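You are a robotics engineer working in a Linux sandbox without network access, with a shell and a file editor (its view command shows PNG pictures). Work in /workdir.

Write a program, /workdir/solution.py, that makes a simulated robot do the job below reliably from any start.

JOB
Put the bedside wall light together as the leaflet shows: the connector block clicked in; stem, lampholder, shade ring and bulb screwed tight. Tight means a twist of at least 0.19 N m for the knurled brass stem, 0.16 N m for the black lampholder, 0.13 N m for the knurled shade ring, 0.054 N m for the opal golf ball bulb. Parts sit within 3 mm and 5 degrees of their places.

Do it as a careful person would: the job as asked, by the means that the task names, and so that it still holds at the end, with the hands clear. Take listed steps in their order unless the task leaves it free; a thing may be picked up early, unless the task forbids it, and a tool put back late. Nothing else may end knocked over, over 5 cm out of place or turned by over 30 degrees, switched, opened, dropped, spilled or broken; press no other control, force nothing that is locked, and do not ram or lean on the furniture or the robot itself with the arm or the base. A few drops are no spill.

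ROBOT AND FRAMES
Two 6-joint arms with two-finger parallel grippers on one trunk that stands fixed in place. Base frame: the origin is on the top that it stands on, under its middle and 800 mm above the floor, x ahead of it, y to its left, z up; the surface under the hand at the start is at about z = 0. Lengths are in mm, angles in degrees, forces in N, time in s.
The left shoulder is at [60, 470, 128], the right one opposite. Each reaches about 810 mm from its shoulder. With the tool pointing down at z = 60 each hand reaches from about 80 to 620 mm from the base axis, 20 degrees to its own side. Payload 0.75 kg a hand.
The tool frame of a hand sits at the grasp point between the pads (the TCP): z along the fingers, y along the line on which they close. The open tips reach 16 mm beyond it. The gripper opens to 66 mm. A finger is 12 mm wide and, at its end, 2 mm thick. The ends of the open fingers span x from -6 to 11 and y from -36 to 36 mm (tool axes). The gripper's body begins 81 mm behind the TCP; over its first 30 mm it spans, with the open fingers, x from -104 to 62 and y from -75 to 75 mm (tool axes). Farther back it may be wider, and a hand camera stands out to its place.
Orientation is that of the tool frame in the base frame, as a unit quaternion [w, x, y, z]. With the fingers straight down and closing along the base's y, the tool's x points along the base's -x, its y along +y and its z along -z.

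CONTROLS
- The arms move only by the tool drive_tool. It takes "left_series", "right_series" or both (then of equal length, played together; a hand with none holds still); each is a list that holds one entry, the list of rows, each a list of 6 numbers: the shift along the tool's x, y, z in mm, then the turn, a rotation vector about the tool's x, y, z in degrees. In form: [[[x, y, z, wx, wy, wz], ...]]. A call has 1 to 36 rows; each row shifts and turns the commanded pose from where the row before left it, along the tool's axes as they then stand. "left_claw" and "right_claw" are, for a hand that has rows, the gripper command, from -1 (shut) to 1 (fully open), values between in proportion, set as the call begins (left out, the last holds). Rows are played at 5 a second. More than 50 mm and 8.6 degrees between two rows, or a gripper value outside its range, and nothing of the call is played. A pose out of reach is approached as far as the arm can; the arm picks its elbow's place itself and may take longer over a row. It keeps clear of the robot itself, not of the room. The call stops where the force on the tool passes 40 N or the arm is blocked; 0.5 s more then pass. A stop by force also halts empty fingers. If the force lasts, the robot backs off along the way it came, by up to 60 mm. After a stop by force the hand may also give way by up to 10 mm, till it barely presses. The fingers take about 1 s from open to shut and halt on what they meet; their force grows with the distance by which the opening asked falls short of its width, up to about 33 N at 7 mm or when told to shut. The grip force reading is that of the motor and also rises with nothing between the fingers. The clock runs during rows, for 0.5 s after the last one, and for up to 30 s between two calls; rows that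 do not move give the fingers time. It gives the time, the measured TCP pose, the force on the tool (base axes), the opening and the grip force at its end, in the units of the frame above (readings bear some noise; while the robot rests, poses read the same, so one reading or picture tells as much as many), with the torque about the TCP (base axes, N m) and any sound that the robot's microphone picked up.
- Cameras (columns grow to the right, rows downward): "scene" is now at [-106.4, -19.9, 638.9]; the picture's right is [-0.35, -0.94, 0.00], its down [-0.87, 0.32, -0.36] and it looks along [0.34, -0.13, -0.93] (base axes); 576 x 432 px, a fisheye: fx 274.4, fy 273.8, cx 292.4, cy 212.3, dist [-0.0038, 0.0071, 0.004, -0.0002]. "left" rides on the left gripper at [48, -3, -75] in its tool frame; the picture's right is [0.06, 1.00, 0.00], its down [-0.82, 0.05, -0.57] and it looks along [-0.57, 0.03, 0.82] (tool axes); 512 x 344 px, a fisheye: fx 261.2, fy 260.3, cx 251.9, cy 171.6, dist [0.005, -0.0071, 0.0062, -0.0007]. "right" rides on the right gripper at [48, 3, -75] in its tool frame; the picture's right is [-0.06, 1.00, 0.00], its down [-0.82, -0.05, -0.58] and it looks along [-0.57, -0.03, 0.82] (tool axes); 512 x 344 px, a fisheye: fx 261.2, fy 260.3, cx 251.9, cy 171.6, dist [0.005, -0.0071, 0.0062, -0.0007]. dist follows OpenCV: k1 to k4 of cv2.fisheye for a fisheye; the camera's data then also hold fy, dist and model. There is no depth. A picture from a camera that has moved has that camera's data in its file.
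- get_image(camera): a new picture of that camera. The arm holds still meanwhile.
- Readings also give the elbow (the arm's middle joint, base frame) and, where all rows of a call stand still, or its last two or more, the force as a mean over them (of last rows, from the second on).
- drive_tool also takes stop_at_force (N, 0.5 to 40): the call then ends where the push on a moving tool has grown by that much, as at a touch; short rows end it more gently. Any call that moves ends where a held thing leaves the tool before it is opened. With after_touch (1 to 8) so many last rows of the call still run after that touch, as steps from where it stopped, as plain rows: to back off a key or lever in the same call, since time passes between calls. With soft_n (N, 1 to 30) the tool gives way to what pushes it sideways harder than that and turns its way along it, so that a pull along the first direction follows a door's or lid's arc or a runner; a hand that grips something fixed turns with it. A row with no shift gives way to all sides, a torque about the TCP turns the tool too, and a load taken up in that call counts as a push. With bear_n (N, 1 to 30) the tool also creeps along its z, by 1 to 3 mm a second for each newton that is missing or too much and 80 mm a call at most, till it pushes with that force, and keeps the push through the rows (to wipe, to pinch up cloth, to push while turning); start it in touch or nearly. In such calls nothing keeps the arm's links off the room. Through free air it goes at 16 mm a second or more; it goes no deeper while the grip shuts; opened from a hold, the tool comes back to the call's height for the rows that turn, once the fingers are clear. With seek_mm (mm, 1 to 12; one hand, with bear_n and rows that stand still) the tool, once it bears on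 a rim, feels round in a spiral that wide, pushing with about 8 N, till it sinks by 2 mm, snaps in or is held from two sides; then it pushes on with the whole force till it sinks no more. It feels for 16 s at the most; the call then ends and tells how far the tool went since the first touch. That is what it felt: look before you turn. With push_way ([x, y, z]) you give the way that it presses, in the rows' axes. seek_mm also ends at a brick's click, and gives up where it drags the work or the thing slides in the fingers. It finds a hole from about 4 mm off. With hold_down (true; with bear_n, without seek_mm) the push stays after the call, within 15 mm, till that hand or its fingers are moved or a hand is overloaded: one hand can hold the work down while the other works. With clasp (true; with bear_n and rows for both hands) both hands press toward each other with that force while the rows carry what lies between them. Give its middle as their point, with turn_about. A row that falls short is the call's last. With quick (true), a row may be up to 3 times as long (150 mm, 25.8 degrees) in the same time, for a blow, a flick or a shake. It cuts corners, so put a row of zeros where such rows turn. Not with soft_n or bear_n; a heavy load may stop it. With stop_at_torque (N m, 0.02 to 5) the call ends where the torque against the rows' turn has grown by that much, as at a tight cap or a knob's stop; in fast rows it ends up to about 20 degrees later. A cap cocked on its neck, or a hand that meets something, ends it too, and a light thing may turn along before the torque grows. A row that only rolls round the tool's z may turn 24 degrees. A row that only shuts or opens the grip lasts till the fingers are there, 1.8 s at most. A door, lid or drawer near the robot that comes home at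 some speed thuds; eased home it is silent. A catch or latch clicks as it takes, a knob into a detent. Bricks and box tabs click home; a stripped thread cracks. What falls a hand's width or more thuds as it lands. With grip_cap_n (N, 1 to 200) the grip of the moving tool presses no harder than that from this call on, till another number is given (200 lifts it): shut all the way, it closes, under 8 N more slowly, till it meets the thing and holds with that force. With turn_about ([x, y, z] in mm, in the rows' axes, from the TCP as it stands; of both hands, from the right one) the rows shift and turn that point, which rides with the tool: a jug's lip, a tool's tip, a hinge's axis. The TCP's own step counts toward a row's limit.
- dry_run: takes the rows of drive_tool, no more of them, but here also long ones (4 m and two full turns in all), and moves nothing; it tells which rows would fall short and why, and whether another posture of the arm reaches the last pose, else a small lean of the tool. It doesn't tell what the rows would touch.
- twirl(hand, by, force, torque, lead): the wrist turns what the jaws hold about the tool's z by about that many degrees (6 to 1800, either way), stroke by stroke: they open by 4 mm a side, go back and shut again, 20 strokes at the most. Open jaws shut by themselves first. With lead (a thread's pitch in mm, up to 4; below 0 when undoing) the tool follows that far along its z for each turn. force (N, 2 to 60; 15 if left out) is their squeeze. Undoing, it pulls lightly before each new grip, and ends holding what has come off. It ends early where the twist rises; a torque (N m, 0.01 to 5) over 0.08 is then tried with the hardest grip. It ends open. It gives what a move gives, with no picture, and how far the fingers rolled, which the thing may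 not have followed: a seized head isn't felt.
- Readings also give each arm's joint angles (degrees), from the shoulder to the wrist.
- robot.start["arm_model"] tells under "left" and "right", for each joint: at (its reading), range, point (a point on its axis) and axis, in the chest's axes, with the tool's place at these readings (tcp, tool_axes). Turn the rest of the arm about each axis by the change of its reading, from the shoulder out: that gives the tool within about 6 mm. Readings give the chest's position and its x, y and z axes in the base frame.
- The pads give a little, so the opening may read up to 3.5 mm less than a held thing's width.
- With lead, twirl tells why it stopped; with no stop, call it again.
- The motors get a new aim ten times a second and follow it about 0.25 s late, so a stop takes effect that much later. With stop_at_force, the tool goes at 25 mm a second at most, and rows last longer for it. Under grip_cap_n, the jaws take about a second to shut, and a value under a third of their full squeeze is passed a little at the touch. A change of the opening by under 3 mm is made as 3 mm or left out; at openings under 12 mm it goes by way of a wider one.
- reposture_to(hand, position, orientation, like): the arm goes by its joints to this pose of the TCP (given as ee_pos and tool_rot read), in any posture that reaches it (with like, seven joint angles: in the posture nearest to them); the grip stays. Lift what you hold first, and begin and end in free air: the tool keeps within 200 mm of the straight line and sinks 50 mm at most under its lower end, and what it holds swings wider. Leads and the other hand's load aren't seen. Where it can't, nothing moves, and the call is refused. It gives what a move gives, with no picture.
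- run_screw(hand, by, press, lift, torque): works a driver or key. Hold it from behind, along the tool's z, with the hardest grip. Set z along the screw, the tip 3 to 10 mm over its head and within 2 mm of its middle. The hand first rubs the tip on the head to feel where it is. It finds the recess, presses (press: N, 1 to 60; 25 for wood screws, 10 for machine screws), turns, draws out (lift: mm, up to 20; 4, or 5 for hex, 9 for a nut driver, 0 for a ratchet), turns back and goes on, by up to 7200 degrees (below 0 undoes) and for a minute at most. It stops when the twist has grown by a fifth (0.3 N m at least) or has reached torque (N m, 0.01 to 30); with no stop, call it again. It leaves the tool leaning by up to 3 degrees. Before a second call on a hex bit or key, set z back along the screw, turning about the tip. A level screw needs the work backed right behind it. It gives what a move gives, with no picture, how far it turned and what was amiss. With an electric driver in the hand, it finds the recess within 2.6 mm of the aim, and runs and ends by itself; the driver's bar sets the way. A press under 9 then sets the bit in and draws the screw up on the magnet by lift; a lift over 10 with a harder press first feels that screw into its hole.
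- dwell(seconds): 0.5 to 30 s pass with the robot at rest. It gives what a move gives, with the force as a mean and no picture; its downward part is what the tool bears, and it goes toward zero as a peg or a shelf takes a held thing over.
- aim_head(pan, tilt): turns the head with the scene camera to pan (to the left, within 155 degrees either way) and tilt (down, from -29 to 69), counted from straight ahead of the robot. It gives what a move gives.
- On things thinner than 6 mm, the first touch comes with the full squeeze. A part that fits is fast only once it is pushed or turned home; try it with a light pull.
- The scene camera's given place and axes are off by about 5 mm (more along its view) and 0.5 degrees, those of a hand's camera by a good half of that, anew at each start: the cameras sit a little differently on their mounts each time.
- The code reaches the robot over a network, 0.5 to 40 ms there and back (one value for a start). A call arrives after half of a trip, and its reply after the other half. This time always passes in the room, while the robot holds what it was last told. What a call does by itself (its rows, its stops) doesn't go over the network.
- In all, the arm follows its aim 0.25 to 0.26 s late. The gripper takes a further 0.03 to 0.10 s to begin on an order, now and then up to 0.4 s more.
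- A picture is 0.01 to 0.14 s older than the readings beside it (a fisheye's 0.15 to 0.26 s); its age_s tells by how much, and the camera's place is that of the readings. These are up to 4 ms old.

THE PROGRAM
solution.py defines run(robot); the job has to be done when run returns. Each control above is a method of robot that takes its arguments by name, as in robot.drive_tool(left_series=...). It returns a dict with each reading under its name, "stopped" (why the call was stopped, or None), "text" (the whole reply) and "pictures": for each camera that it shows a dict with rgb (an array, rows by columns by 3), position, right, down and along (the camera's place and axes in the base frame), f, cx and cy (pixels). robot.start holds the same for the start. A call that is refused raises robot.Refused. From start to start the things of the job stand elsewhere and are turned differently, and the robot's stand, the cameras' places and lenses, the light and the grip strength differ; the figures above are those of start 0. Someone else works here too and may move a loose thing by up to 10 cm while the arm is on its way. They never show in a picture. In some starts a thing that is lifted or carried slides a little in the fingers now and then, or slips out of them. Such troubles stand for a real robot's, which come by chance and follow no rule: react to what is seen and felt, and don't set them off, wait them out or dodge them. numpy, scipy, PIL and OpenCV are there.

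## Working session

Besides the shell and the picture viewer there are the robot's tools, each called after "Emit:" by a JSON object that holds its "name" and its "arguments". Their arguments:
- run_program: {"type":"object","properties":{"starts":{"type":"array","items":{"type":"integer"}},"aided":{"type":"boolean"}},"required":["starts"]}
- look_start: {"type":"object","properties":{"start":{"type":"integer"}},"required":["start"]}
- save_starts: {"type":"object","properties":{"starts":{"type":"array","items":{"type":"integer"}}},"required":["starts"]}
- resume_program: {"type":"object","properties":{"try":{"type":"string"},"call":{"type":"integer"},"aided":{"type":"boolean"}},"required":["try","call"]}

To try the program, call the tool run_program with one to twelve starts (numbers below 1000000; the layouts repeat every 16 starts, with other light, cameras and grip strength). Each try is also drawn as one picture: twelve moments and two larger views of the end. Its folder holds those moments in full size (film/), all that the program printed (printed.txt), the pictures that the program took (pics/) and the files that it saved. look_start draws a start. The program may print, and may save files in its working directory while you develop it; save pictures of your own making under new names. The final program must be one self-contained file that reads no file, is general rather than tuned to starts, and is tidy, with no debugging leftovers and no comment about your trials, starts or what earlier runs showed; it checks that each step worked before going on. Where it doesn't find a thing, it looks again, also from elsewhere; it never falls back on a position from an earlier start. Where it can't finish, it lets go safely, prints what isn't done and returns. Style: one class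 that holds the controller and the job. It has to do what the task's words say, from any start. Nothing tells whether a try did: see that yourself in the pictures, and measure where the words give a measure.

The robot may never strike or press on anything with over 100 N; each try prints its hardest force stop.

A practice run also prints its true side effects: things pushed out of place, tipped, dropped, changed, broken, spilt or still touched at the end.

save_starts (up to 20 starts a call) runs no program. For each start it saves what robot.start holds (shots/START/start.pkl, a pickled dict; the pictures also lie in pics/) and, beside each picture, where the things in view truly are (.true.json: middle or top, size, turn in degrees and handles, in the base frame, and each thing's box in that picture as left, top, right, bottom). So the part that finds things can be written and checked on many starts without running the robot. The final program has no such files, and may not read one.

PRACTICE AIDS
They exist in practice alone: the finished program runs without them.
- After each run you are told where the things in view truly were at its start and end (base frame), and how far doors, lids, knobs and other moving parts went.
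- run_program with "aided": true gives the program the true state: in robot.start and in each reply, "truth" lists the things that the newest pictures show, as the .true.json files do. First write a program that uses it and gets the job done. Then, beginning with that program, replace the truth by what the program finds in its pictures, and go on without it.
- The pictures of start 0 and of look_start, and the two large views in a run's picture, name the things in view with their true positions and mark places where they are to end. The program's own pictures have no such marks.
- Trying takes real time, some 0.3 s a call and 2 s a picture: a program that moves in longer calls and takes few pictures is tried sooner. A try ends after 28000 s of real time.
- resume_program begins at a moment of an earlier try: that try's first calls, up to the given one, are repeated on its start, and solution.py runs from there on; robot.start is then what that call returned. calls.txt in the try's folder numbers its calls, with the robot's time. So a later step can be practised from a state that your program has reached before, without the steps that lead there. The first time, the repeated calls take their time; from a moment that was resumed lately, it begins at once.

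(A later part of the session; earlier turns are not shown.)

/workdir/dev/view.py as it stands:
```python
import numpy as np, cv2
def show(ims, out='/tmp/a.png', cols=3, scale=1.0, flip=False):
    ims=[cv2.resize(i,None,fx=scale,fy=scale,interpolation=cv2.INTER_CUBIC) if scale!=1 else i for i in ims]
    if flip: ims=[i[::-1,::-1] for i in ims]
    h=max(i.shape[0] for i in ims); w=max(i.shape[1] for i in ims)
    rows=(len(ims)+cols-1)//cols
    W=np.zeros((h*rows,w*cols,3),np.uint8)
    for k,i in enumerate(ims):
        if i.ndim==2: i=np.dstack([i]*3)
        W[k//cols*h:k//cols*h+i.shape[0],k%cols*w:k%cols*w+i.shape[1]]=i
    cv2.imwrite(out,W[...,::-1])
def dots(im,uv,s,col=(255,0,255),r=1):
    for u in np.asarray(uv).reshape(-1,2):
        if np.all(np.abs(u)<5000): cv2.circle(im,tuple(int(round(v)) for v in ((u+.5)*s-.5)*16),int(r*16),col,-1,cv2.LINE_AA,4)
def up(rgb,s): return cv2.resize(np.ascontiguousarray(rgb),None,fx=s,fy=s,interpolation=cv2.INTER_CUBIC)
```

```bash
cd /workdir; cat src/p_job.py src/z_run.py; cat dev/devbase.py dev/l.sh b.sh
```

```text
    # ------------------------------------------------------------- fitting

    def on_lamp(self, part):
        """Whether the part is on its post or in its socket, at whatever height."""
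        offset = part.pose[:3, 3] - part.seat[:3, 3]
        return np.hypot(*offset[:2]) < 6 and -4 < offset[2] < part.entry + 2 and tilt_of(part.pose) < 25

    def peck(self, arm, part, end, offset):
        """Tries the held part at an offset from its axis; tells whether it went in."""
        mouth = shift(*offset, part.entry) @ end
        self.hover(arm, shift(z=2.5) @ mouth)
        for depth in (min(5, part.bite + 3), part.bite + 4.5):
            self.lower(arm, shift(z=-depth) @ mouth)
            if part.watched:
                self.measure_held(arm, True)
            sunk = mouth[2, 3] - part.pose[2, 3]
            if not 1 < sunk < part.bite:
                break
        self.touched()
        return sunk >= part.bite

    def insert(self, arm, part, end):
        """Lowers the held part over its post or into its socket; where it lands on the rim, tries round about."""
        self.carry(arm, shift(z=part.entry + HOVER) @ end)
        if part.watched:
            self.measure_held(arm, True)
        for count, offset in enumerate(PECKS):
            if count or part.watched:
                self.check_hold(arm, self.slide(arm, shift(*offset, part.entry + 6) @ end @ inv(arm.grip), .2))
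                self.measure_held(arm, part.watched)
            if self.peck(arm, part, end, offset):
                self.park(self.other(arm))
                return end if part.watched else pose(np.r_[part.pose[:2, 3], end[2, 3]], end[:3, :3])
        raise RuntimeError('it does not go in')

    def press(self, arm):
        """Presses straight down from where the hand is, ever harder; tells whether something clicked."""
        for force in range(10, 45, 4):
            torques = force / 1000 * np.degrees(-self.tool(arm)[2, :3] @ joint_slopes(arm, arm.q)[:3])
            goal = arm.q + torques / STIFFNESS - lag(arm, arm.q, np.clip(torques, -1, 1))
            if not self.send(arm, paced(arm, [arm.command, goal], .2) + [goal]) or self.clicked():
                break
        return self.clicked()

    def clicked(self):
        return any('snap' in sound or 'click' in sound for sound in self.sounds)

    def click_in(self, part):
        """Presses the block, which lies between its clips, home with the shut fingertips."""
        moves = self.narrow(self.moves(part.holds[:1]), part, part.pose, 0)
        demand(moves, 'no hand can press it')
        arm, tool = moves[0].arm, moves[0].poses[0] @ shift(z=2 * part.middle[2]) @ pose(R=DOWN) @ shift(-4, 0, -16.5)
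        self.track_lamp(arm)
        self.travel(arm, motor_angles(arm, shift(z=BACK) @ tool))
        self.spread(arm, 0)
        self.settle(arm, shift(z=5) @ tool)
        self.slide(arm, shift(z=-1) @ tool, .1, free=False)
        part.secured = self.press(arm)
        self.withdraw(arm)
        self.touched()
        demand(part.secured, 'it does not click in')

    def wound_back(self, arm, tool):
        """The tool's pose, turned about the lamp's axis to where a clockwise stroke begins."""
        for _ in range(2):
            tool = turn(z=arm.sense * motor_angles(arm, tool)[5] + STROKE / 2) @ tool
        return tool

    def stroke(self, arm, part, push):
        """Turns the part clockwise in a light grip as far as the wrist goes; tells whether it met its seat."""
        thread, start = part.thread, arm.q[5]
        self.slide(arm, shift(z=-push - thread.pitch / 2) @ self.tool(arm), .2, still=0, free=False)
        pace = 7 if part.pose[2, 3] - part.seat[2, 3] < thread.pitch + 2 else 15
        free = self.roll(arm, min(STROKE / 2, arm.sense * arm.command[5] + 35 * pace), pace, stop_at_torque=thread.snug)
        part.pose = shift(z=max(part.seat[2, 3], part.pose[2, 3] - thread.pitch * abs(arm.q[5] - start) / 360))
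        self.touched()
        demand(self.holding(arm), 'the fingers slid off it')
        return not free

    def tighten(self, arm, part, twist):
        """Turns on slowly in a firm grip; tells whether the twist rose by that much."""
        self.shut(arm, part.squeeze)
        free = self.roll(arm, arm.sense * arm.command[5] + 28, .8, stop_at_torque=twist)
        demand(self.holding(arm), 'the fingers slid off it')
        return not free and 'torque' in self.reply['stopped']

    def regrip(self, arm, part):
        """Opens the hand, turns it back round a part that is on its thread, and takes that anew."""
        hold = part.thread.hold
        self.release(arm, 12)
        demand(self.roll(arm, -STROKE / 2, 23.5, still=3), 'the hand met something')
        fit = self.fit_part(part, [self.snap(arm)], part.pose, (.5, .5, 2.5, 1, 1, .1))
        if fit.share > .45:
            part.pose = shift(z=max(part.seat[2, 3], (part.pose[2, 3] + fit.pose[2, 3]) / 2))
        self.settle(arm, self.wound_back(arm, part.pose @ hold.tool), .8, 4)
        self.shut(arm, part.thread.squeeze)
        arm.width = hold.width
        demand(self.holding(arm), 'it is no longer on its thread')

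    def reach_thread(self, part):
        """Brings an open hand down round a part that stands on its thread; gives that arm."""
        hold = part.thread.hold
        moves = self.narrow(self.moves([hold]), part, shift(z=part.pose[2, 3]), 0)
        demand(moves, 'no hand can turn it')
        arm = moves[0].arm
        self.track_lamp(arm)
        grasp = apply(part.pose, (0, 0, apply(hold.tool, (0, 0, 5))[2]))
        tool = self.wound_back(arm, shift(z=part.pose[2, 3]) @ hold.tool)
        self.travel(arm, motor_angles(arm, shift(*grasp[:2], BACK) @ tool))
        self.spread(arm, moves[0].opening)
        self.settle(arm, shift(*grasp[:2], 24) @ tool, 1.2)
        demand(self.slide(arm, shift(*grasp[:2]) @ tool, .15), 'the fingers met something')
        self.shut(arm, part.thread.squeeze)
        arm.width = hold.width
        demand(self.holding(arm), 'it is no longer on its thread')
        self.slide(arm, tool, .1, free=False)
        part.pose = shift(z=part.pose[2, 3])
        return arm

    def screw(self, arm, part):
        """Screws the part that the hand grips down stroke by stroke, till it is tight."""
        thread, arm.held, snug = part.thread, None, False
        twists = [1.15 * thread.tight + .04, 1.1 * thread.tight + .02]
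        if np.hypot(*self.tool(arm)[:2, 3]) > 1.8 or tilt_of(self.tool(arm)) < 177.5:
            self.regrip(arm, part)
        for count in range(int(part.entry / thread.pitch) + 8):
            if self.stroke(arm, part, .3 if count else 2):
                self.regrip(arm, part)
                part.secured = self.tighten(arm, part, twists[snug])
                snug = True
            if part.secured:
                break
            self.regrip(arm, part)
        self.release(arm, 12)
        self.withdraw(arm)
        demand(part.secured, 'it does not get tight')

    def install(self, part, move):
        """Fits the part that the hand holds."""
        arm, end = move.arm, move.end
        turning = part.thread is not None and move.hold is part.thread.hold
        if turning:
            end = self.wound_back(arm, end @ inv(arm.grip)) @ arm.grip
        self.sounds = []
        end = self.insert(arm, part, end)
        if not turning or part.pose[2, 3] > end[2, 3] + 10:
            self.lower(arm, shift(z=6.5 if turning else 4.5 if part.thread else -1.5) @ end)
        if turning:
            self.shut(arm, part.thread.squeeze)
            self.screw(arm, part)
        else:
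            part.secured = part is self.block and self.press(arm)
            self.release(arm)
            self.withdraw(arm)
        self.touched()

    def inspect(self, part):
        """Measures from two sides how a part sits on the lamp; tells whether it is there."""
        middle, pictures = apply(part.seat, part.middle), []
        for _ in range(4):
            picture = self.look_at(middle, 125 + part.radius, tilts=(20, 35, 50), across=True,
                                   unlike=[picture.pose[:3, 3] for picture in pictures])
            demand(picture, 'its seat can not be seen')
            if not picture.arm.sighted:
                self.track_lamp(picture.arm)
                picture.pose = true_tool(picture.arm, picture.q) @ true_mount(picture.arm)
            pictures.append(picture)
            if len(pictures) > 1:
                fit = max((self.fit_part(part, pictures[-2:], shift(z=z) @ part.seat, (2, 2, 3, 4, 4, 4))
                           for z in np.linspace(0, part.entry, 4)), key=lambda f: f.merit)
                if not .25 < fit.share < .5:
                    break
        fit = reaimed(part, pictures[-2:], fit, self.screens(part), 45)
        if fit.share > .4:
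            part.pose = fit.pose
        return fit.share > .4 and self.on_lamp(part)

    def seated(self, part):
        miss = apply(part.pose, part.middle) - apply(part.seat, part.middle)
        turned = rot_vector(part.seat[:3, :3].T @ part.pose[:3, :3])
        return np.linalg.norm(miss) < 2.7 and np.linalg.norm(turned[:2 if part.round else 3]) < 4.5

    def recover(self, move):
        """Gets the hands empty and clear after a setback; what is held goes back where it was taken."""
        for arm in self.arms:
            if arm.held:
                try:
                    self.check_hold(arm, self.slide(arm, shift(z=arm.held.entry + HOVER) @ self.tool(arm), .2))
                    self.put_down(arm, move.start)
                except (RuntimeError, self.robot.Refused):
                    arm.held = None
            if not arm.parked and (arm.opening < 64 or self.clearance(arm, [arm.q], self.bodies(), hand_balls(66)) < 12):
                arm.width = max(arm.opening, 10)
                self.release(arm)
                self.withdraw(arm)

    def fit(self, part):
        """Gets one part onto the lamp, trying anew after setbacks."""
        setbacks, move = 0, None
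        for _ in range(24):
            try:
                if part.pose is None or not self.on_lamp(part) or not self.inspect(part):
                    part.secured = False
                    self.find(part)
                if self.seated(part) and (part.secured or not part.thread and part is not self.block):
                    part.fitted, self.landmarks = True, part.landmarks
                    part.pose = part.seat if part.thread else part.pose
                    return
                part.secured = False
                if part.thread and self.on_lamp(part):
                    self.screw(self.reach_thread(part), part)
                    continue
                if part is self.block and self.seated(part):
                    self.click_in(part)
                    continue
                move = self.choose_move(part)
                for arm in (self.other(move.arm), move.arm)[not part.watched:] if move.final else ():
                    self.track_lamp(arm)
                self.pick(part, move)
                if move.final:
                    self.install(part, move)
                else:
                    self.put_down(move.arm, move.end)
            except (RuntimeError, self.robot.Refused) as trouble:
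                setbacks += 1
                print(f'{part.name}: {trouble}')
                self.recover(move)
                if setbacks == 8:
                    break
        raise RuntimeError(f'the {part.name} could not be fitted')

    def work(self):
        try:
            self.find_bench()
            self.survey()
            self.learn_arms()
            for part in self.parts:
                self.fit(part)
                print(f'{part.name}: fitted')
        except (RuntimeError, self.robot.Refused) as trouble:
            print(f'Stopped: {trouble}.')
        for arm in self.arms:
            try:
                self.park(arm)
            except (RuntimeError, self.robot.Refused) as trouble:
                print(f'The {arm.hand} arm is not parked: {trouble}.')
        undone = [part.name for part in self.parts if not part.fitted]
        print('Not done: ' + ', '.join(undone) + '.' if undone else 'The wall light is put together.')


def run(robot):
    Fitter(robot).work()


import pickle, time, traceback, base64, zlib, sys
np.set_printoptions(precision=1, suppress=True, linewidth=250, floatmode='fixed')
CHECKPOINT = None
class Spy:
    def __init__(s, robot):
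        s.r = robot; s.start = robot.start; s.Refused = robot.Refused; s.calls = []; s.truth = {}; s.fresh = set(); s.see(robot.start); s.base = 0; s.dev = None
    def see(s, r):
        t = r.get('truth') or []
        t = t['things'] if isinstance(t, dict) else t
        if t and r.get('pictures'): s.fresh = {x['name'] for x in t}
        for x in t: s.truth[x['name']] = x
    def __getattr__(s, name):
        def call(**k):
            try: r = getattr(s.r, name)(**k)
            except s.Refused as e:
                s.dev.say('REFUSED', name, e); s.calls.append((name, k, {'refused': str(e)})); raise
            s.see(r)
            if name == 'get_image': s.last = r['pictures'][k['camera']]
            s.calls.append((name, k, {a: b for a, b in r.items() if a not in ('pictures', 'truth')}))
            if r.get('stopped') or r.get('heard'): s.dev.say('!!', r.get('stopped'), '|', r.get('heard'))
            return r
        return call
    def true(s, word):
        return ([v for k, v in s.truth.items() if k.endswith(word)] + [None])[0]
WORD = {'brass cover': 'cover', 'lampholder': 'black lampholder', 'shade ring': 'ring', 'shade': 'dish shade'}
def brief(v):
    if isinstance(v, np.ndarray) and v.shape == (4, 4): return '<%s t%.1f h%.0f>' % (v[:3, 3], tilt_of(v), heading(v[:3, 2] if 10 < tilt_of(v) < 170 else v[:3, 0]))
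    if isinstance(v, Record):
        if hasattr(v, 'side'): return v.hand
        if hasattr(v, 'name'): return v.name
        if hasattr(v, 'share'): return 'fit(%.2f of %d x%s%s)' % (v.share, v.count, v.x[:6], ' score %.2f' % v.score if hasattr(v, 'score') else '')
        if hasattr(v, 'final'): return 'move(%s tilt %d w %d final %s %s -> %s)' % (v.arm.hand, v.hold.tilt, v.hold.width, v.final, brief(v.start), brief(v.end))
        return 'rec'
    if isinstance(v, (float, np.floating)): return '%.1f' % v
    if isinstance(v, (tuple, list)): return '(' + ','.join(brief(x) for x in v[:4]) + ')'
    return str(v)[:80]
LOGGED = 'find_bench learn_arms track_lamp survey locate find measure_held watch choose_move confirm pick carry hover lower release withdraw put_down insert press click_in stroke tighten regrip reach_thread screw install inspect recover fit park shut'.split()
LOGGED += [n for n in 'finish examine'.split() if hasattr(Fitter, n)]
class Dev(Fitter):
    def __init__(s, robot):
        s.spy = Spy(robot); s.spy.dev = s; s.pics = []; s.out = open('log.txt', 'w'); s.depth = 0; s.marks = {}; s.t0 = time.process_time()
        if CHECKPOINT:
            c = pickle.loads(zlib.decompress(base64.b64decode(CHECKPOINT))); now = robot.start; s.spy.start = c['start']; Fitter.__init__(s, s.spy); s.spy.base = c['n']; s.spy.truth = dict(c['truth'], **s.spy.truth)
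            for a, d in zip(s.arms, c['arms']): vars(a).update(d); a.held = a.held and [p for p in s.parts if p.name == a.held][0]
            for p, d in zip(s.parts, c['parts']): vars(p).update(d)
            s.parts[0].seat[1, 3] = c['clip']; s.scenery = KEEP_OUT + [(BENCH + FIXTURES, np.eye(4))]; s.landmarks = ([BENCH[1:]] + [p.landmarks for p in s.parts if p.fitted])[-1]; [vars(p).update(pose=p.seat) for p in s.parts if p.fitted and p.thread]; s.note(now); s.resumed = True
        else: Fitter.__init__(s, s.spy); s.resumed = False
        for name in LOGGED:
            if hasattr(s, name): setattr(s, name, s.wrap(name, getattr(s, name)))
    def n(s): return s.spy.base + len(s.spy.calls)
    fails = 5
    def recover(s, move):
        s.fails -= 1; Fitter.recover(s, move)
        if s.fails <= 0: s.mark('stop'); raise RuntimeError('dev: too many setbacks')
    def say(s, *a): print('%4d %4.0f' % (s.n(), s.reply['time']), ' ' * s.depth + ' '.join(str(x) for x in a), file=s.out, flush=True)
    def mark(s, tag):
        start = dict(s.spy.start); start['pictures'] = {k: dict(v, rgb=v['rgb'][:8, :8]) for k, v in start['pictures'].items()}
        s.marks[s.n()] = dict(tag=tag, n=s.n(), start=start, truth=dict(s.spy.truth), clip=s.parts[0].seat[1, 3],
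                              arms=[dict(vars(a), held=a.held and a.held.name) for a in s.arms], parts=[{k: getattr(p, k) for k in ('pose', 'leads', 'fitted', 'secured')} for p in s.parts])
        s.marks[s.n()] = pickle.loads(pickle.dumps(s.marks[s.n()])); s.say('== MARK', tag)
    def wrap(s, name, f):
        def g(*a, **k):
            if name == 'park' and a[0].parked: return f(*a, **k)
            if name in ('find', 'inspect'): s.mark(name + ' ' + a[0].name)
            big = name in ('find_bench learn_arms locate find pick put_down insert click_in screw install inspect recover fit reach_thread track_lamp'.split())
            if big: s.say('>', name, *[brief(x) for x in a])
            s.depth += 1; t = time.process_time()
            try: r = f(*a, **k)
            except RuntimeError as e:
                s.depth -= 1
                if not hasattr(e, 'told'): e.told = 1; s.say('XX', name, e, *[s.state(x) for x in a if hasattr(x, 'side')])
                raise
            s.depth -= 1; extra = [s.state(x) for x in a if hasattr(x, 'side')] if name not in ('park', 'track_lamp') else []
            if name in ('locate', 'inspect', 'confirm', 'regrip'): extra += [s.versus(x) for x in a if hasattr(x, 'name')]
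            if name in ('measure_held', 'watch'): extra = [s.versus(a[0].held), 'grip', brief(a[0].grip)]
            if name == 'survey': extra = ['\n' + ' ' * 14 + s.versus(p) + ' leads %d' % len(p.leads or ()) for p in s.parts if not p.fitted]
            if name == 'learn_arms': extra = ['\n   %s %d %s' % (x.hand, len(x.sightings), x.faults) for x in s.arms] + ['clip', s.parts[0].seat[1, 3]]
            if name == 'find_bench': extra = [brief(inv(s.arms[0].base))]
            t = time.process_time() - t
            s.say('<' if big else '-', name, '' if r is None else brief(r), *extra, 'cpu %.0f' % t if t > 3 else ''); return r
        return g
    def bench(s):
        t = s.spy.true('pattress')
        return t and shift(*t['centre'][:2]) @ turn(z=wrap(t['yaw'] + 90, 180))
    def true(s, part):
        t = s.spy.true(WORD.get(part.name, part.name))
        return t and s.bench() is not None and (apply(inv(s.bench()), t['centre']), t['yaw'], t['tilt'], t['name'] in s.spy.fresh)
    def versus(s, part):
        t = s.true(part)
        if part.pose is None: return '%s: unknown; true %s' % (part.name, t and t[0])
        m = apply(part.pose, part.middle); text = '%s: mine %s t%.1f' % (part.name, m, tilt_of(part.pose))
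        return text + (' ERR%s %s t%d y%d' % ('' if t[3] else '(stale)', m - t[0], t[2], t[1]) if t else '')
    def state(s, arm):
        T = s.tool(arm); extra = ''
        if arm.held: H = T @ arm.grip; extra = ' foot %s t%.1f' % (H[:3, 3], tilt_of(H))
        return '[%s %s t%.0f r%.0f%s o%.1f F%s tw%.2f]' % (arm.hand[0], T[:3, 3], 180 - tilt_of(T), arm.sense * arm.q[5], extra, arm.opening, arm.force, arm.twist)
    def keep(s, p, arm):
        s.pics.append(Record(png=cv2.imencode('.png', s.spy.last['rgb'])[1], data={k: v for k, v in s.spy.last.items() if k != 'rgb'}, n=s.n(), hand=arm.hand if arm else 'scene', pose=p.pose,
                             hidden=cv2.imencode('.png', p.hidden)[1], poses={x.name: x.pose for x in s.parts}, truth=dict(s.spy.truth), fresh=set(s.spy.fresh), fitted=[x.name for x in s.parts if x.fitted],
                             **(dict(q=p.q, opening=arm.opening, mount=true_mount(arm), held=arm.held and arm.held.name, grip=arm.grip, sighted=arm.sighted, sightings=len(arm.sightings)) if arm else {})))
    def snap(s, arm):
        k = len(arm.sightings); p = Fitter.snap(s, arm); s.keep(p, arm)
        s.say('. snap', arm.hand, p.pose[:3, 3], 'SIGHT' if len(arm.sightings) > k else '', 'sd', np.round(np.sqrt(np.diag(arm.doubt)[12:14]), 1), arm.faults[12:14], arm.sighted); return p
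    def fit_part(s, part, pictures, T, spread, *a):
        f = Fitter.fit_part(s, part, pictures, T, spread, *a)
        if spread[0] <= 2: s.say('  fit', part.name, brief(T), '->', brief(f.pose), '%.2f of %d' % (f.share, f.count))
        return f
    def roll(s, arm, angle, pace, **k):
        r = Fitter.roll(s, arm, angle, pace, **k)
        if pace < 5: s.say('  roll to %.1f at %.1f tw %.2f' % (angle, arm.sense * arm.q[5], arm.twist))
        return r
    def send(s, arm, *a, **k):
        r = Fitter.send(s, arm, *a, **k)
        if sys._getframe(1).f_code.co_name == 'press': s.say('  push', s.state(arm))
        return r
    def overview(s):
        p = Fitter.overview(s); s.keep(p, None); return p
    def save(s): pickle.dump(dict(pics=s.pics, calls=s.spy.calls, marks=s.marks, base=s.spy.base), open('log.pkl', 'wb'))
    def find_bench(s):
        if not s.resumed: Fitter.find_bench(s)
    def learn_arms(s):
        if not s.resumed: Fitter.learn_arms(s)
    def survey(s):
        if s.resumed and not s.spy.calls and not s.marks: return
        Fitter.survey(s)
    def fit(s, part):
        if part.fitted: return
        if s.parts.index(part) >= s.upto: s.mark('stop'); raise RuntimeError('dev stop')
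        Fitter.fit(s, part); s.save()
    upto = 99
def run(robot):
    d = Dev(robot)
    try: main(d)
    except Exception: d.say(traceback.format_exc()); print(traceback.format_exc()[-600:])
    d.say('cpu', time.process_time() - d.t0); d.save()
def main(d): d.work()
#!/bin/bash
# l.sh RUN FROM TO : log lines between call numbers, without the noise
awk -v a=${2:-0} -v b=${3:-99999} '$1+0>=a && $1+0<=b && $1 ~ /^[0-9]+$/' /workdir/runs/$1*/log.txt | grep -v -E "${X:-snap|- park|track_lamp|> (pick|install|find|locate|insert)|< (find|pick|install|insert|put_down|screw|fit)|- (withdraw|survey|release)}" | sed -E 's/ +/ /g; s/\[ /[/g' | cut -c1-${W:-190}
#!/bin/bash
# b.sh exp.py -> builds solution.py with the dev helpers and an experiment
cd /workdir; cat src/[a-y]_*.py dev/devbase.py "$@" > solution.py; python3 -m py_compile solution.py
```

```bash
cd /workdir; cat dev/lib.py dev/ed.py dev/x_drop.py; ls runs/027_start11; cat runs/027_start11/log.txt | grep -v snap | cut -c1-220 | head -90
```

```text
import sys, pickle, glob, json, time
sys.path.insert(0,'/workdir/dev')
open('/tmp/all.py','w').write(''.join(open(f).read() for f in sorted(glob.glob('/workdir/src/[a-y]_*.py'))))
exec(compile(open('/tmp/all.py').read(),'/tmp/all.py','exec'))
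from view import *
np.set_printoptions(precision=2,suppress=True,linewidth=170)
def draw(im,pic,solids,T,s,others=(),col=(255,0,255),r=.8):
    e=visible_edges(pic,solids,T,others)
    if len(e): dots(im,project(pic,apply(T,e[:,:3])),s,col,r)
def qmat(q): return Rotation.from_quat([q[1],q[2],q[3],q[0]]).as_matrix()
def fit_dims(make,d,items,iters=6,spread=(10,10,10,4,4,4),reach=3,prior=3.,verbose=True,basis=None):
    """items: list of [pic,T,others]; T is refined in place within spread. make(d)->solids"""
    d=np.array(d,float); d0=d.copy(); n=len(d); spread=np.array(spread,float)
    for it in range(iters):
        S=make(d); H=np.eye(n)/prior**2; g=(d0-d)/prior**2; sh=[]
        Sd=[make(d+1e-3*k) for k in np.eye(n)]
        for item in items:
            pic,T,oth=item
            f=fit_edges([(pic,S,lambda x:T@twist(x),oth)],spread,reaches=(reach,2)); T=item[1]=T@twist(f.x); sh.append(f.share)
            eye=inv(T)[:3,3]; e=np.vstack([s.edges(eye) for s in S]); P=apply(T,e[:,:3])
            ok=shown(pic,project(pic,P))&in_sight(P,[(S,T)]+list(oth))
            E=[np.vstack([s.edges(eye) for s in SS]) for SS in Sd]
            if any(len(x)!=len(e) for x in E) or ok.sum()<8: continue
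            e=e[ok]; at,nn=marks(pic,move_edges(T,e)); o,c=find_edges(pic,at,nn,e[:,9:],reach)
            A=np.array([np.sum((project(pic,apply(T,x[ok,:3]))-at)*nn,1)*1e3 for x in E]+[np.sum((project(pic,apply(T@twist(x),e[:,:3]))-at)*nn,1)*100 for x in .01*np.eye(6)]).T
            w=c/(1+(o/(reach/2))**2)**2*(np.abs(A).max(1)<30); M=A.T@(A*w[:,None]); v=A.T@(w*o); K=M[:n,n:]@np.linalg.inv(M[n:,n:]+np.diag(spread**-2))
            H+=M[:n,:n]-K@M[n:,:n]; g+=v[:n]-K@v[n:]
        d=d+np.linalg.solve(H,g)
    if verbose: print(d,'sd',np.sqrt(np.diag(np.linalg.inv(H))),'share',np.mean(sh).round(2),np.min(sh).round(2))
    return d
def crop(pic,centre,half,n=300,gamma=.7,draws=()):
    """upright pinhole crop about a bench point"""
    c=apply(inv(pic.pose),centre); z=unit(c); x=unit(np.cross(z,pic.pose[2,:3]+1e-3*np.array([0,1,0]))); y=np.cross(z,x); g=np.linspace(-half,half,n); u,v=np.meshgrid(g,g)
    im=(255*(cv2.remap(pic.rgb,project(pic,c+u[...,None]*x+v[...,None]*y).astype(np.float32),None,cv2.INTER_CUBIC).clip(0,255)/255)**gamma).astype(np.uint8)
    for S,T,*oth in draws:
        T=inv(pic.pose)@T; P=apply(T,visible_edges(pic,S,T,*oth)[:,:3]); P=P*(np.linalg.norm(c)/(P@z))[:,None]
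        dots(im,(np.c_[P@x,P@y]/half+1)*(n-1)/2,1,(255,0,255),.9)
    return im
def fit_shape(make,d,groups,iters=8,reach=3,prior=2.,spread=(5,5,5,4,4,4)):
    """groups: [T_bench, pictures]; shared dims d"""
    d=np.array(d,float)+.013; d0=d.copy(); n=len(d); spread=np.array(spread,float)
    for it in range(iters):
        S=make(d); H=np.eye(n)/prior**2; g=(d0-d)/prior**2; sh=[]; Sd=[make(d+1e-3*k) for k in np.eye(n)]
        for item in groups:
            T0=item[0]
            f=fit_edges([(p,S,lambda x,p=p:inv(p.pose)@T0@twist(x),()) for p in item[1]],spread,reaches=(reach,2) if it else (8,6,4,3)); item[0]=T0@twist(f.x); sh.append(f.share)
            M=np.zeros((n+6,n+6)); v=np.zeros(n+6)
            for pic in item[1]:
                T=inv(pic.pose)@item[0]; eye=inv(T)[:3,3]; e=np.vstack([s.edges(eye) for s in S]); P=apply(T,e[:,:3])
                ok=shown(pic,project(pic,P))&in_sight(P,[(S,T)]); E=[np.vstack([s.edges(eye) for s in SS]) for SS in Sd]
                if any(len(x)!=len(e) for x in E) or ok.sum()<8: continue
                e=e[ok]; at,nn=marks(pic,move_edges(T,e)); o,c=find_edges(pic,at,nn,e[:,9:],reach)
                A=np.array([np.sum((project(pic,apply(T,x[ok,:3]))-at)*nn,1)*1e3 for x in E]+[np.sum((project(pic,apply(T@twist(x),e[:,:3]))-at)*nn,1)*100 for x in .01*np.eye(6)]).T
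                w=c/(1+(o/(reach/2))**2)**2*(np.abs(A).max(1)<30); M+=A.T@(A*w[:,None]); v+=A.T@(w*o)
            K=M[:n,n:]@np.linalg.inv(M[n:,n:]+np.diag(spread**-2)); H+=M[:n,:n]-K@M[n:,:n]; g+=v[:n]-K@v[n:]
        d=d+np.linalg.solve(H,g)
    print(d,'sd',np.sqrt(np.diag(np.linalg.inv(H))),'share',np.round(sh,2))
    for T,_ in groups: print('   at',T[:3,3],'tilt %.1f'%angle_between(T[:3,2],UP),'head %.0f'%heading(T[:3,2]))
    return d
from PIL import Image
def load_run(run):
    D=pickle.load(open(f'/workdir/runs/{run}/log.pkl','rb'))
    for r in D['pics']:
        b=f'/workdir/runs/{run}/pics/{r.n:03d}_{r.hand}'; r.file=b
    return D
def load_pic(r):
    if hasattr(r,'png'): d=dict(r.data); d['rgb']=cv2.imdecode(r.png,1)
    else: d=json.load(open(r.file+'.json')); d['rgb']=np.array(Image.open(r.file+'.png').convert('RGB'))
    p=develop(d); p.pose=r.pose
    if r.hand!='scene': p.q=r.q; hide_fingers(p,r.mount,r.opening)
    return p
PARTS={p.name:p for p in make_parts()}
def overlay(r,names=None,s=1.5,gamma=.6):
    p=load_pic(r); im=up((255*(p.rgb/255)**gamma).astype(np.uint8),s)
    for n,T in r.poses.items():
        if T is not None and (names is None or n in names): draw(im,p,PARTS[n].solids,inv(p.pose)@T,s)
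    cv2.drawContours(im,[(c*s).astype(np.int32) for c in cv2.findContours(p.hidden,1,1)[0]],-1,(0,255,0),1)
    im=np.ascontiguousarray(im[::-1,::-1]) if r.hand!='scene' else im; cv2.putText(im,str(r.n),(5,20),0,.6,(255,255,0),2); return im
def load_run(run): return pickle.load(open(glob.glob(f'/workdir/runs/{run}*/log.pkl')[0],'rb'))
def load_pic(r):
    d=dict(r.data); d['rgb']=cv2.imdecode(r.png,1); p=develop(d); p.pose=r.pose
    if r.hand!='scene': p.q=r.q
    if hasattr(r,'hidden'): p.hidden=cv2.imdecode(r.hidden,0)
    elif r.hand!='scene': hide_fingers(p,r.mount,r.opening)
    return p
def offline(D,n):
    c=D['marks'][n]; s=Fitter(Record(start=c['start'],Refused=KeyError))
    for a,d in zip(s.arms,c['arms']): vars(a).update(d); a.held=a.held and [p for p in s.parts if p.name==a.held][0]
    for p,d in zip(s.parts,c['parts']): vars(p).update(d)
    s.parts[0].seat[1,3]=c['clip']; s.scenery=KEEP_OUT+[(BENCH+FIXTURES,np.eye(4))]; s.landmarks=([BENCH[1:]]+[p.landmarks for p in s.parts if p.fitted])[-1]; return s
def pic_at(D,n): return [r for r in D['pics'] if r.n==n][0]
def sub(p,a,b,n=1):
    p='/workdir/'+(p if '/' in p else 'src/'+p+'.py'); s=open(p).read(); assert s.count(a)==n,(p,a,s.count(a)); open(p,'w').write(s.replace(a,b))
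def between(p,a,b,new):
    p='/workdir/'+(p if '/' in p else 'src/'+p+'.py'); s=open(p).read(); i=s.index(a); j=s.index(b,i+1) if b else len(s); open(p,'w').write(s[:i]+new+s[j:])

import random
DROP = None
def main(d):
    rng = random.Random(int(1000 * sum(d.arms[0].command) + d.spy.start['pictures']['scene']['f'] * 1000)); todo = {p.name for p in d.parts if DROP is None or p.name in DROP}; send = d.send; carry = d.carry; state = {}
    def carry2(arm, T):
        state['on'] = arm.held.name in todo; state['part'] = arm.held.name
        try: carry(arm, T)
        finally: state['on'] = False
    def send2(arm, commands, *a, **k):
        if state.get('on') and arm.held and len(commands) > 3:
            state['on'] = False; todo.discard(state['part']); cut = rng.randrange(1, len(commands))
            send(arm, commands[:cut]); d.say('DROP', state['part'], 'row', cut, 'of', len(commands), d.state(arm))
            send(arm, [arm.command] * 4, min(66, arm.width + (50 if arm.held is d.shade else 14)), grip_cap_n=200)
            send(arm, [arm.command] * 6, 0); return False
        return send(arm, commands, *a, **k)
    d.send, d.carry = send2, carry2
    fit = d.fit
    def fit2(part): d.fails = 4; fit(part)
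    d.fit = fit2
    d.work()
calls.txt
film
film.png
log.pkl
log.txt
pics
printed.txt
solution.py
   0    0 > find_bench
   5   11  - park  
   6   15  - park  
   7   15 < find_bench  <[320.2  45.9   0.0] t0.0 h-0> 
   8   15 - survey  
              connector block: unknown; true [-21.0 267.0  19.0] leads 1 
              brass cover: mine [ -2.8 172.8  24.7] t1.1 ERR [ 0.2  0.8 -0.3] t0 y83 leads 1 
              stem: mine [-83.6 100.0  24.0] t89.3 ERR [-0.6  0.0  0.0] t90 y46 leads 1 
              cup: mine [120.8 166.5  19.5] t1.7 ERR [ 2.8  1.5 -0.5] t0 y93 leads 1 
              lampholder: mine [ 82.3 249.6  30.3] t101.9 ERR [ 0.3  0.6 -0.7] t102 y-126 leads 3 
              shade: mine [  45.2 -195.5   23.9] t0.5 ERR [ 0.2 -0.5 -1.1] t0 y-90 leads 1 
              shade ring: mine [ -68.3 -127.7   17.3] t0.3 ERR [-1.3  0.3 -1.7] t0 y-76 leads 3 
              bulb: mine [  10.6 -361.0   23.0] t60.3 ERR [ -0.4 -10.0  -7.0] t72 y-91 leads 1 cpu 4
   8   15 > learn_arms
  21   49  - park  
  33   74 < learn_arms  
   left 6 [-0.2 -0.1  0.5 -1.4  0.1 -0.1  0.7  1.1 -0.0 -0.0  0.4  0.3  8.4  2.0  0.5 -0.0  0.1 -0.4  0.0  0.6] 
   right 6 [-0.6 -0.0 -0.3  1.8  2.3 -2.6  2.1  1.8  3.5 -0.2 -0.1 -0.1 16.8  3.8 -0.9  0.3  0.4 -0.3  0.1  0.2] clip 34.2 cpu 3
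  33   74 > fit connector block
  33   74  == MARK find connector block
  33   74  > find connector block
  34   78    - park  
  35   78   - survey  
              connector block: unknown; true [-21.0 267.0  19.0] leads 1 
              brass cover: mine [ -2.8 172.6  24.7] t1.0 ERR [ 0.2  0.6 -0.3] t0 y83 leads 1 
              stem: mine [-83.5 100.2  24.0] t89.4 ERR [-0.5  0.2  0.0] t90 y46 leads 1 
              cup: mine [121.1 166.4  19.5] t1.6 ERR [ 3.1  1.4 -0.5] t0 y93 leads 1 
              lampholder: mine [ 82.1 249.4  30.4] t101.8 ERR [ 0.1  0.4 -0.6] t102 y-126 leads 2 
              shade: mine [  45.2 -195.5   23.9] t0.6 ERR [ 0.2 -0.5 -1.1] t0 y-90 leads 1 
              shade ring: mine [ -68.2 -127.8   17.3] t0.4 ERR [-1.2  0.2 -1.7] t0 y-76 leads 2 
              bulb: mine [   6.4 -364.8   23.0] t59.9 ERR [ -4.6 -13.8  -7.0] t72 y-91 leads 1 cpu 3
  35   78   > locate connector block [-20.7 268.4  19.0]
  39   91   < locate True connector block: mine [-22.4 267.0  19.6] t0.0 ERR [-1.4  0.0  0.6] t0 y-2 
  39   91  < find  cpu 4
  39   91  - choose_move move(left tilt 0 w 18 final True <[-22.4 267.0  12.5] t0.0 h-2> -> <[ 0.0 34.2 32.1] t0.0 h-90>) 
  39   91  > track_lamp left
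  39   91  < track_lamp  
  39   91  > pick connector block move(left tilt 0 w 18 final True <[-22.4 267.0  12.5] t0.0 h-2> -> <[ 0.0 34.2 32.1] t0.0 h-90>)
  41   97   - confirm (<[-22.5 266.9  12.6] t0.2 h-2>,0.2) [l [-19.9 266.3  78.3] t0 r-34 o66.0 F[ 0.2 -0.9  3.1] tw0.01] connector block: mine [-22.5 266.9  19.7] t0.2 ERR [-1.5 -0.1  0.7] t0 y-2 
  44  100   !! stopped in row 4 (left hand): the force on the tool passed its limit at 42 N (the readings are from after the stop); the commanded pose is now the measured one | None
  44  102  XX pick the hand met something
  44  102  > recover move(left tilt 0 w 18 final True <[-22.4 267.0  12.5] t0.0 h-2> -> <[ 0.0 34.2 32.1] t0.0 h-90>)
  46  104   - release  [l [-19.0 265.1  53.8] t1 r-33 o65.9 F[0.3 0.3 0.7] tw-0.03] 
  48  108   - withdraw  [l [-19.5 265.8 102.2] t2 r-33 o66.0 F[ 0.3  0.5 -4.8] tw-0.04] 
  48  108  < recover  
  48  108  == MARK find connector block
  48  108  > find connector block
  49  112    - park  
  50  112   - survey  
              connector block: mine [-22.5 266.9  19.7] t0.2 ERR [-1.5 -0.1  0.7] t0 y-2 leads 1 
              brass cover: mine [-38.2 175.5  24.7] t0.3 ERR [-0.2  0.5 -0.3] t0 y84 leads 1 
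              stem: mine [-82.8 100.3  24.1] t89.3 ERR [0.2 0.3 0.1] t90 y46 leads 1 
              cup: mine [120.6 166.7  19.5] t1.6 ERR [ 2.6  1.7 -0.5] t0 y93 leads 1 
              lampholder: mine [ 82.0 249.6  30.4] t102.1 ERR [-0.0  0.6 -0.6] t102 y-126 leads 2 
              shade: mine [  45.4 -195.5   23.9] t0.6 ERR [ 0.4 -0.5 -1.1] t0 y-90 leads 1 
              shade ring: mine [ -68.1 -127.9   17.3] t0.4 ERR [-1.1  0.1 -1.7] t0 y-76 leads 2 
              bulb: mine [   6.6 -365.8   23.0] t59.8 ERR [ -4.4 -14.8  -7.0] t72 y-91 leads 1 cpu 4
  50  112   > locate connector block [-20.7 268.5  19.0]
  54  126   < locate True connector block: mine [-22.5 267.0  19.9] t5.6 ERR [-1.5  0.0  0.9] t0 y-2 
  54  126  < find  cpu 5
  54  126  - choose_move move(left tilt 0 w 18 final True <[-22.4 267.7  12.9] t5.6 h-2> -> <[ 0.0 34.2 32.1] t0.0 h-90>) 
  54  126  > track_lamp left
  54  126  < track_lamp  
  54  126  > pick connector block move(left tilt 0 w 18 final True <[-22.4 267.7  12.9] t5.6 h-2> -> <[ 0.0 34.2 32.1] t0.0 h-90>)
  56  132   - confirm (<[-22.4 267.5  12.9] t5.4 h-0>,0.3) [l [-21.3 260.1  77.4] t6 r-40 o66.0 F[-0.3 -1.0  3.4] tw0.03] connector block: mine [-22.5 266.8  20.0] t5.4 ERR [-1.5 -0.2  1.0] t0 y-2 
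  58  134   !! stopped in row 3 (left hand): the force on the tool passed its limit at 47 N (the readings are from after the stop); the commanded pose is now the measured one | None
  58  135  XX pick the hand met something
  58  135  > recover move(left tilt 0 w 18 final True <[-22.4 267.7  12.9] t5.6 h-2> -> <[ 0.0 34.2 32.1] t0.0 h-90>)
  60  137   - release  [l [-20.0 261.4  57.0] t5 r-41 o65.9 F[-1.8  1.4  0.1] tw0.00] 
  62  141   - withdraw  [l [-20.1 255.9 104.7] t4 r-41 o66.0 F[ 2.2 -1.0 -3.2] tw-0.02] 
  62  141  < recover  
  62  141  == MARK find connector block
  62  141  > find connector block
  63  145    - park  
  64  145   - survey  
              connector block: mine [-22.5 266.8  20.0] t5.4 ERR [-1.5 -0.2  1.0] t0 y-2 leads 1 
              brass cover: mine [-37.8 175.8  24.7] t1.0 ERR [-0.8  0.8 -0.3] t0 y84 leads 1 
              stem: mine [-83.4 100.2  24.1] t89.4 ERR [-0.4  0.2  0.1] t90 y46 leads 1 
              cup: mine [120.4 166.6  19.5] t1.7 ERR [ 2.4  1.6 -0.5] t0 y93 leads 1 
              lampholder: mine [ 81.6 249.8  30.3] t102.0 ERR [-0.4  0.8 -0.7] t102 y-126 leads 1 
              shade: mine [  45.3 -195.3   24.0] t0.6 ERR [ 0.3 -0.3 -1.0] t0 y-90 leads 1 
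              shade ring: mine [ -68.2 -127.9   17.3] t0.3 ERR [-1.2  0.1 -1.7] t0 y-76 leads 2 
              bulb: mine [   6.5 -365.5   23.0] t59.9 ERR [ -4.5 -14.5  -7.0] t72 y-91 leads 1 cpu 4
  64  145   > locate connector block [-21.3 268.6  19.0]
  68  160   < locate True connector block: mine [-22.4 266.9  19.0] t4.7 ERR [-1.4 -0.1 -0.0] t0 y-2 
  68  160  < find  cpu 5
  68  160  - choose_move move(left tilt 0 w 18 final True <[-22.2 267.4  11.9] t4.7 h-2> -> <[ 0.0 34.2 32.1] t0.0 h-90>) 
  68  160  > track_lamp left
  68  160  < track_lamp  
  68  160  > pick connector block move(left tilt 0 w 18 final True <[-22.2 267.4  11.9] t4.7 h-2> -> <[ 0.0 34.2 32.1] t0.0 h-90>)
```

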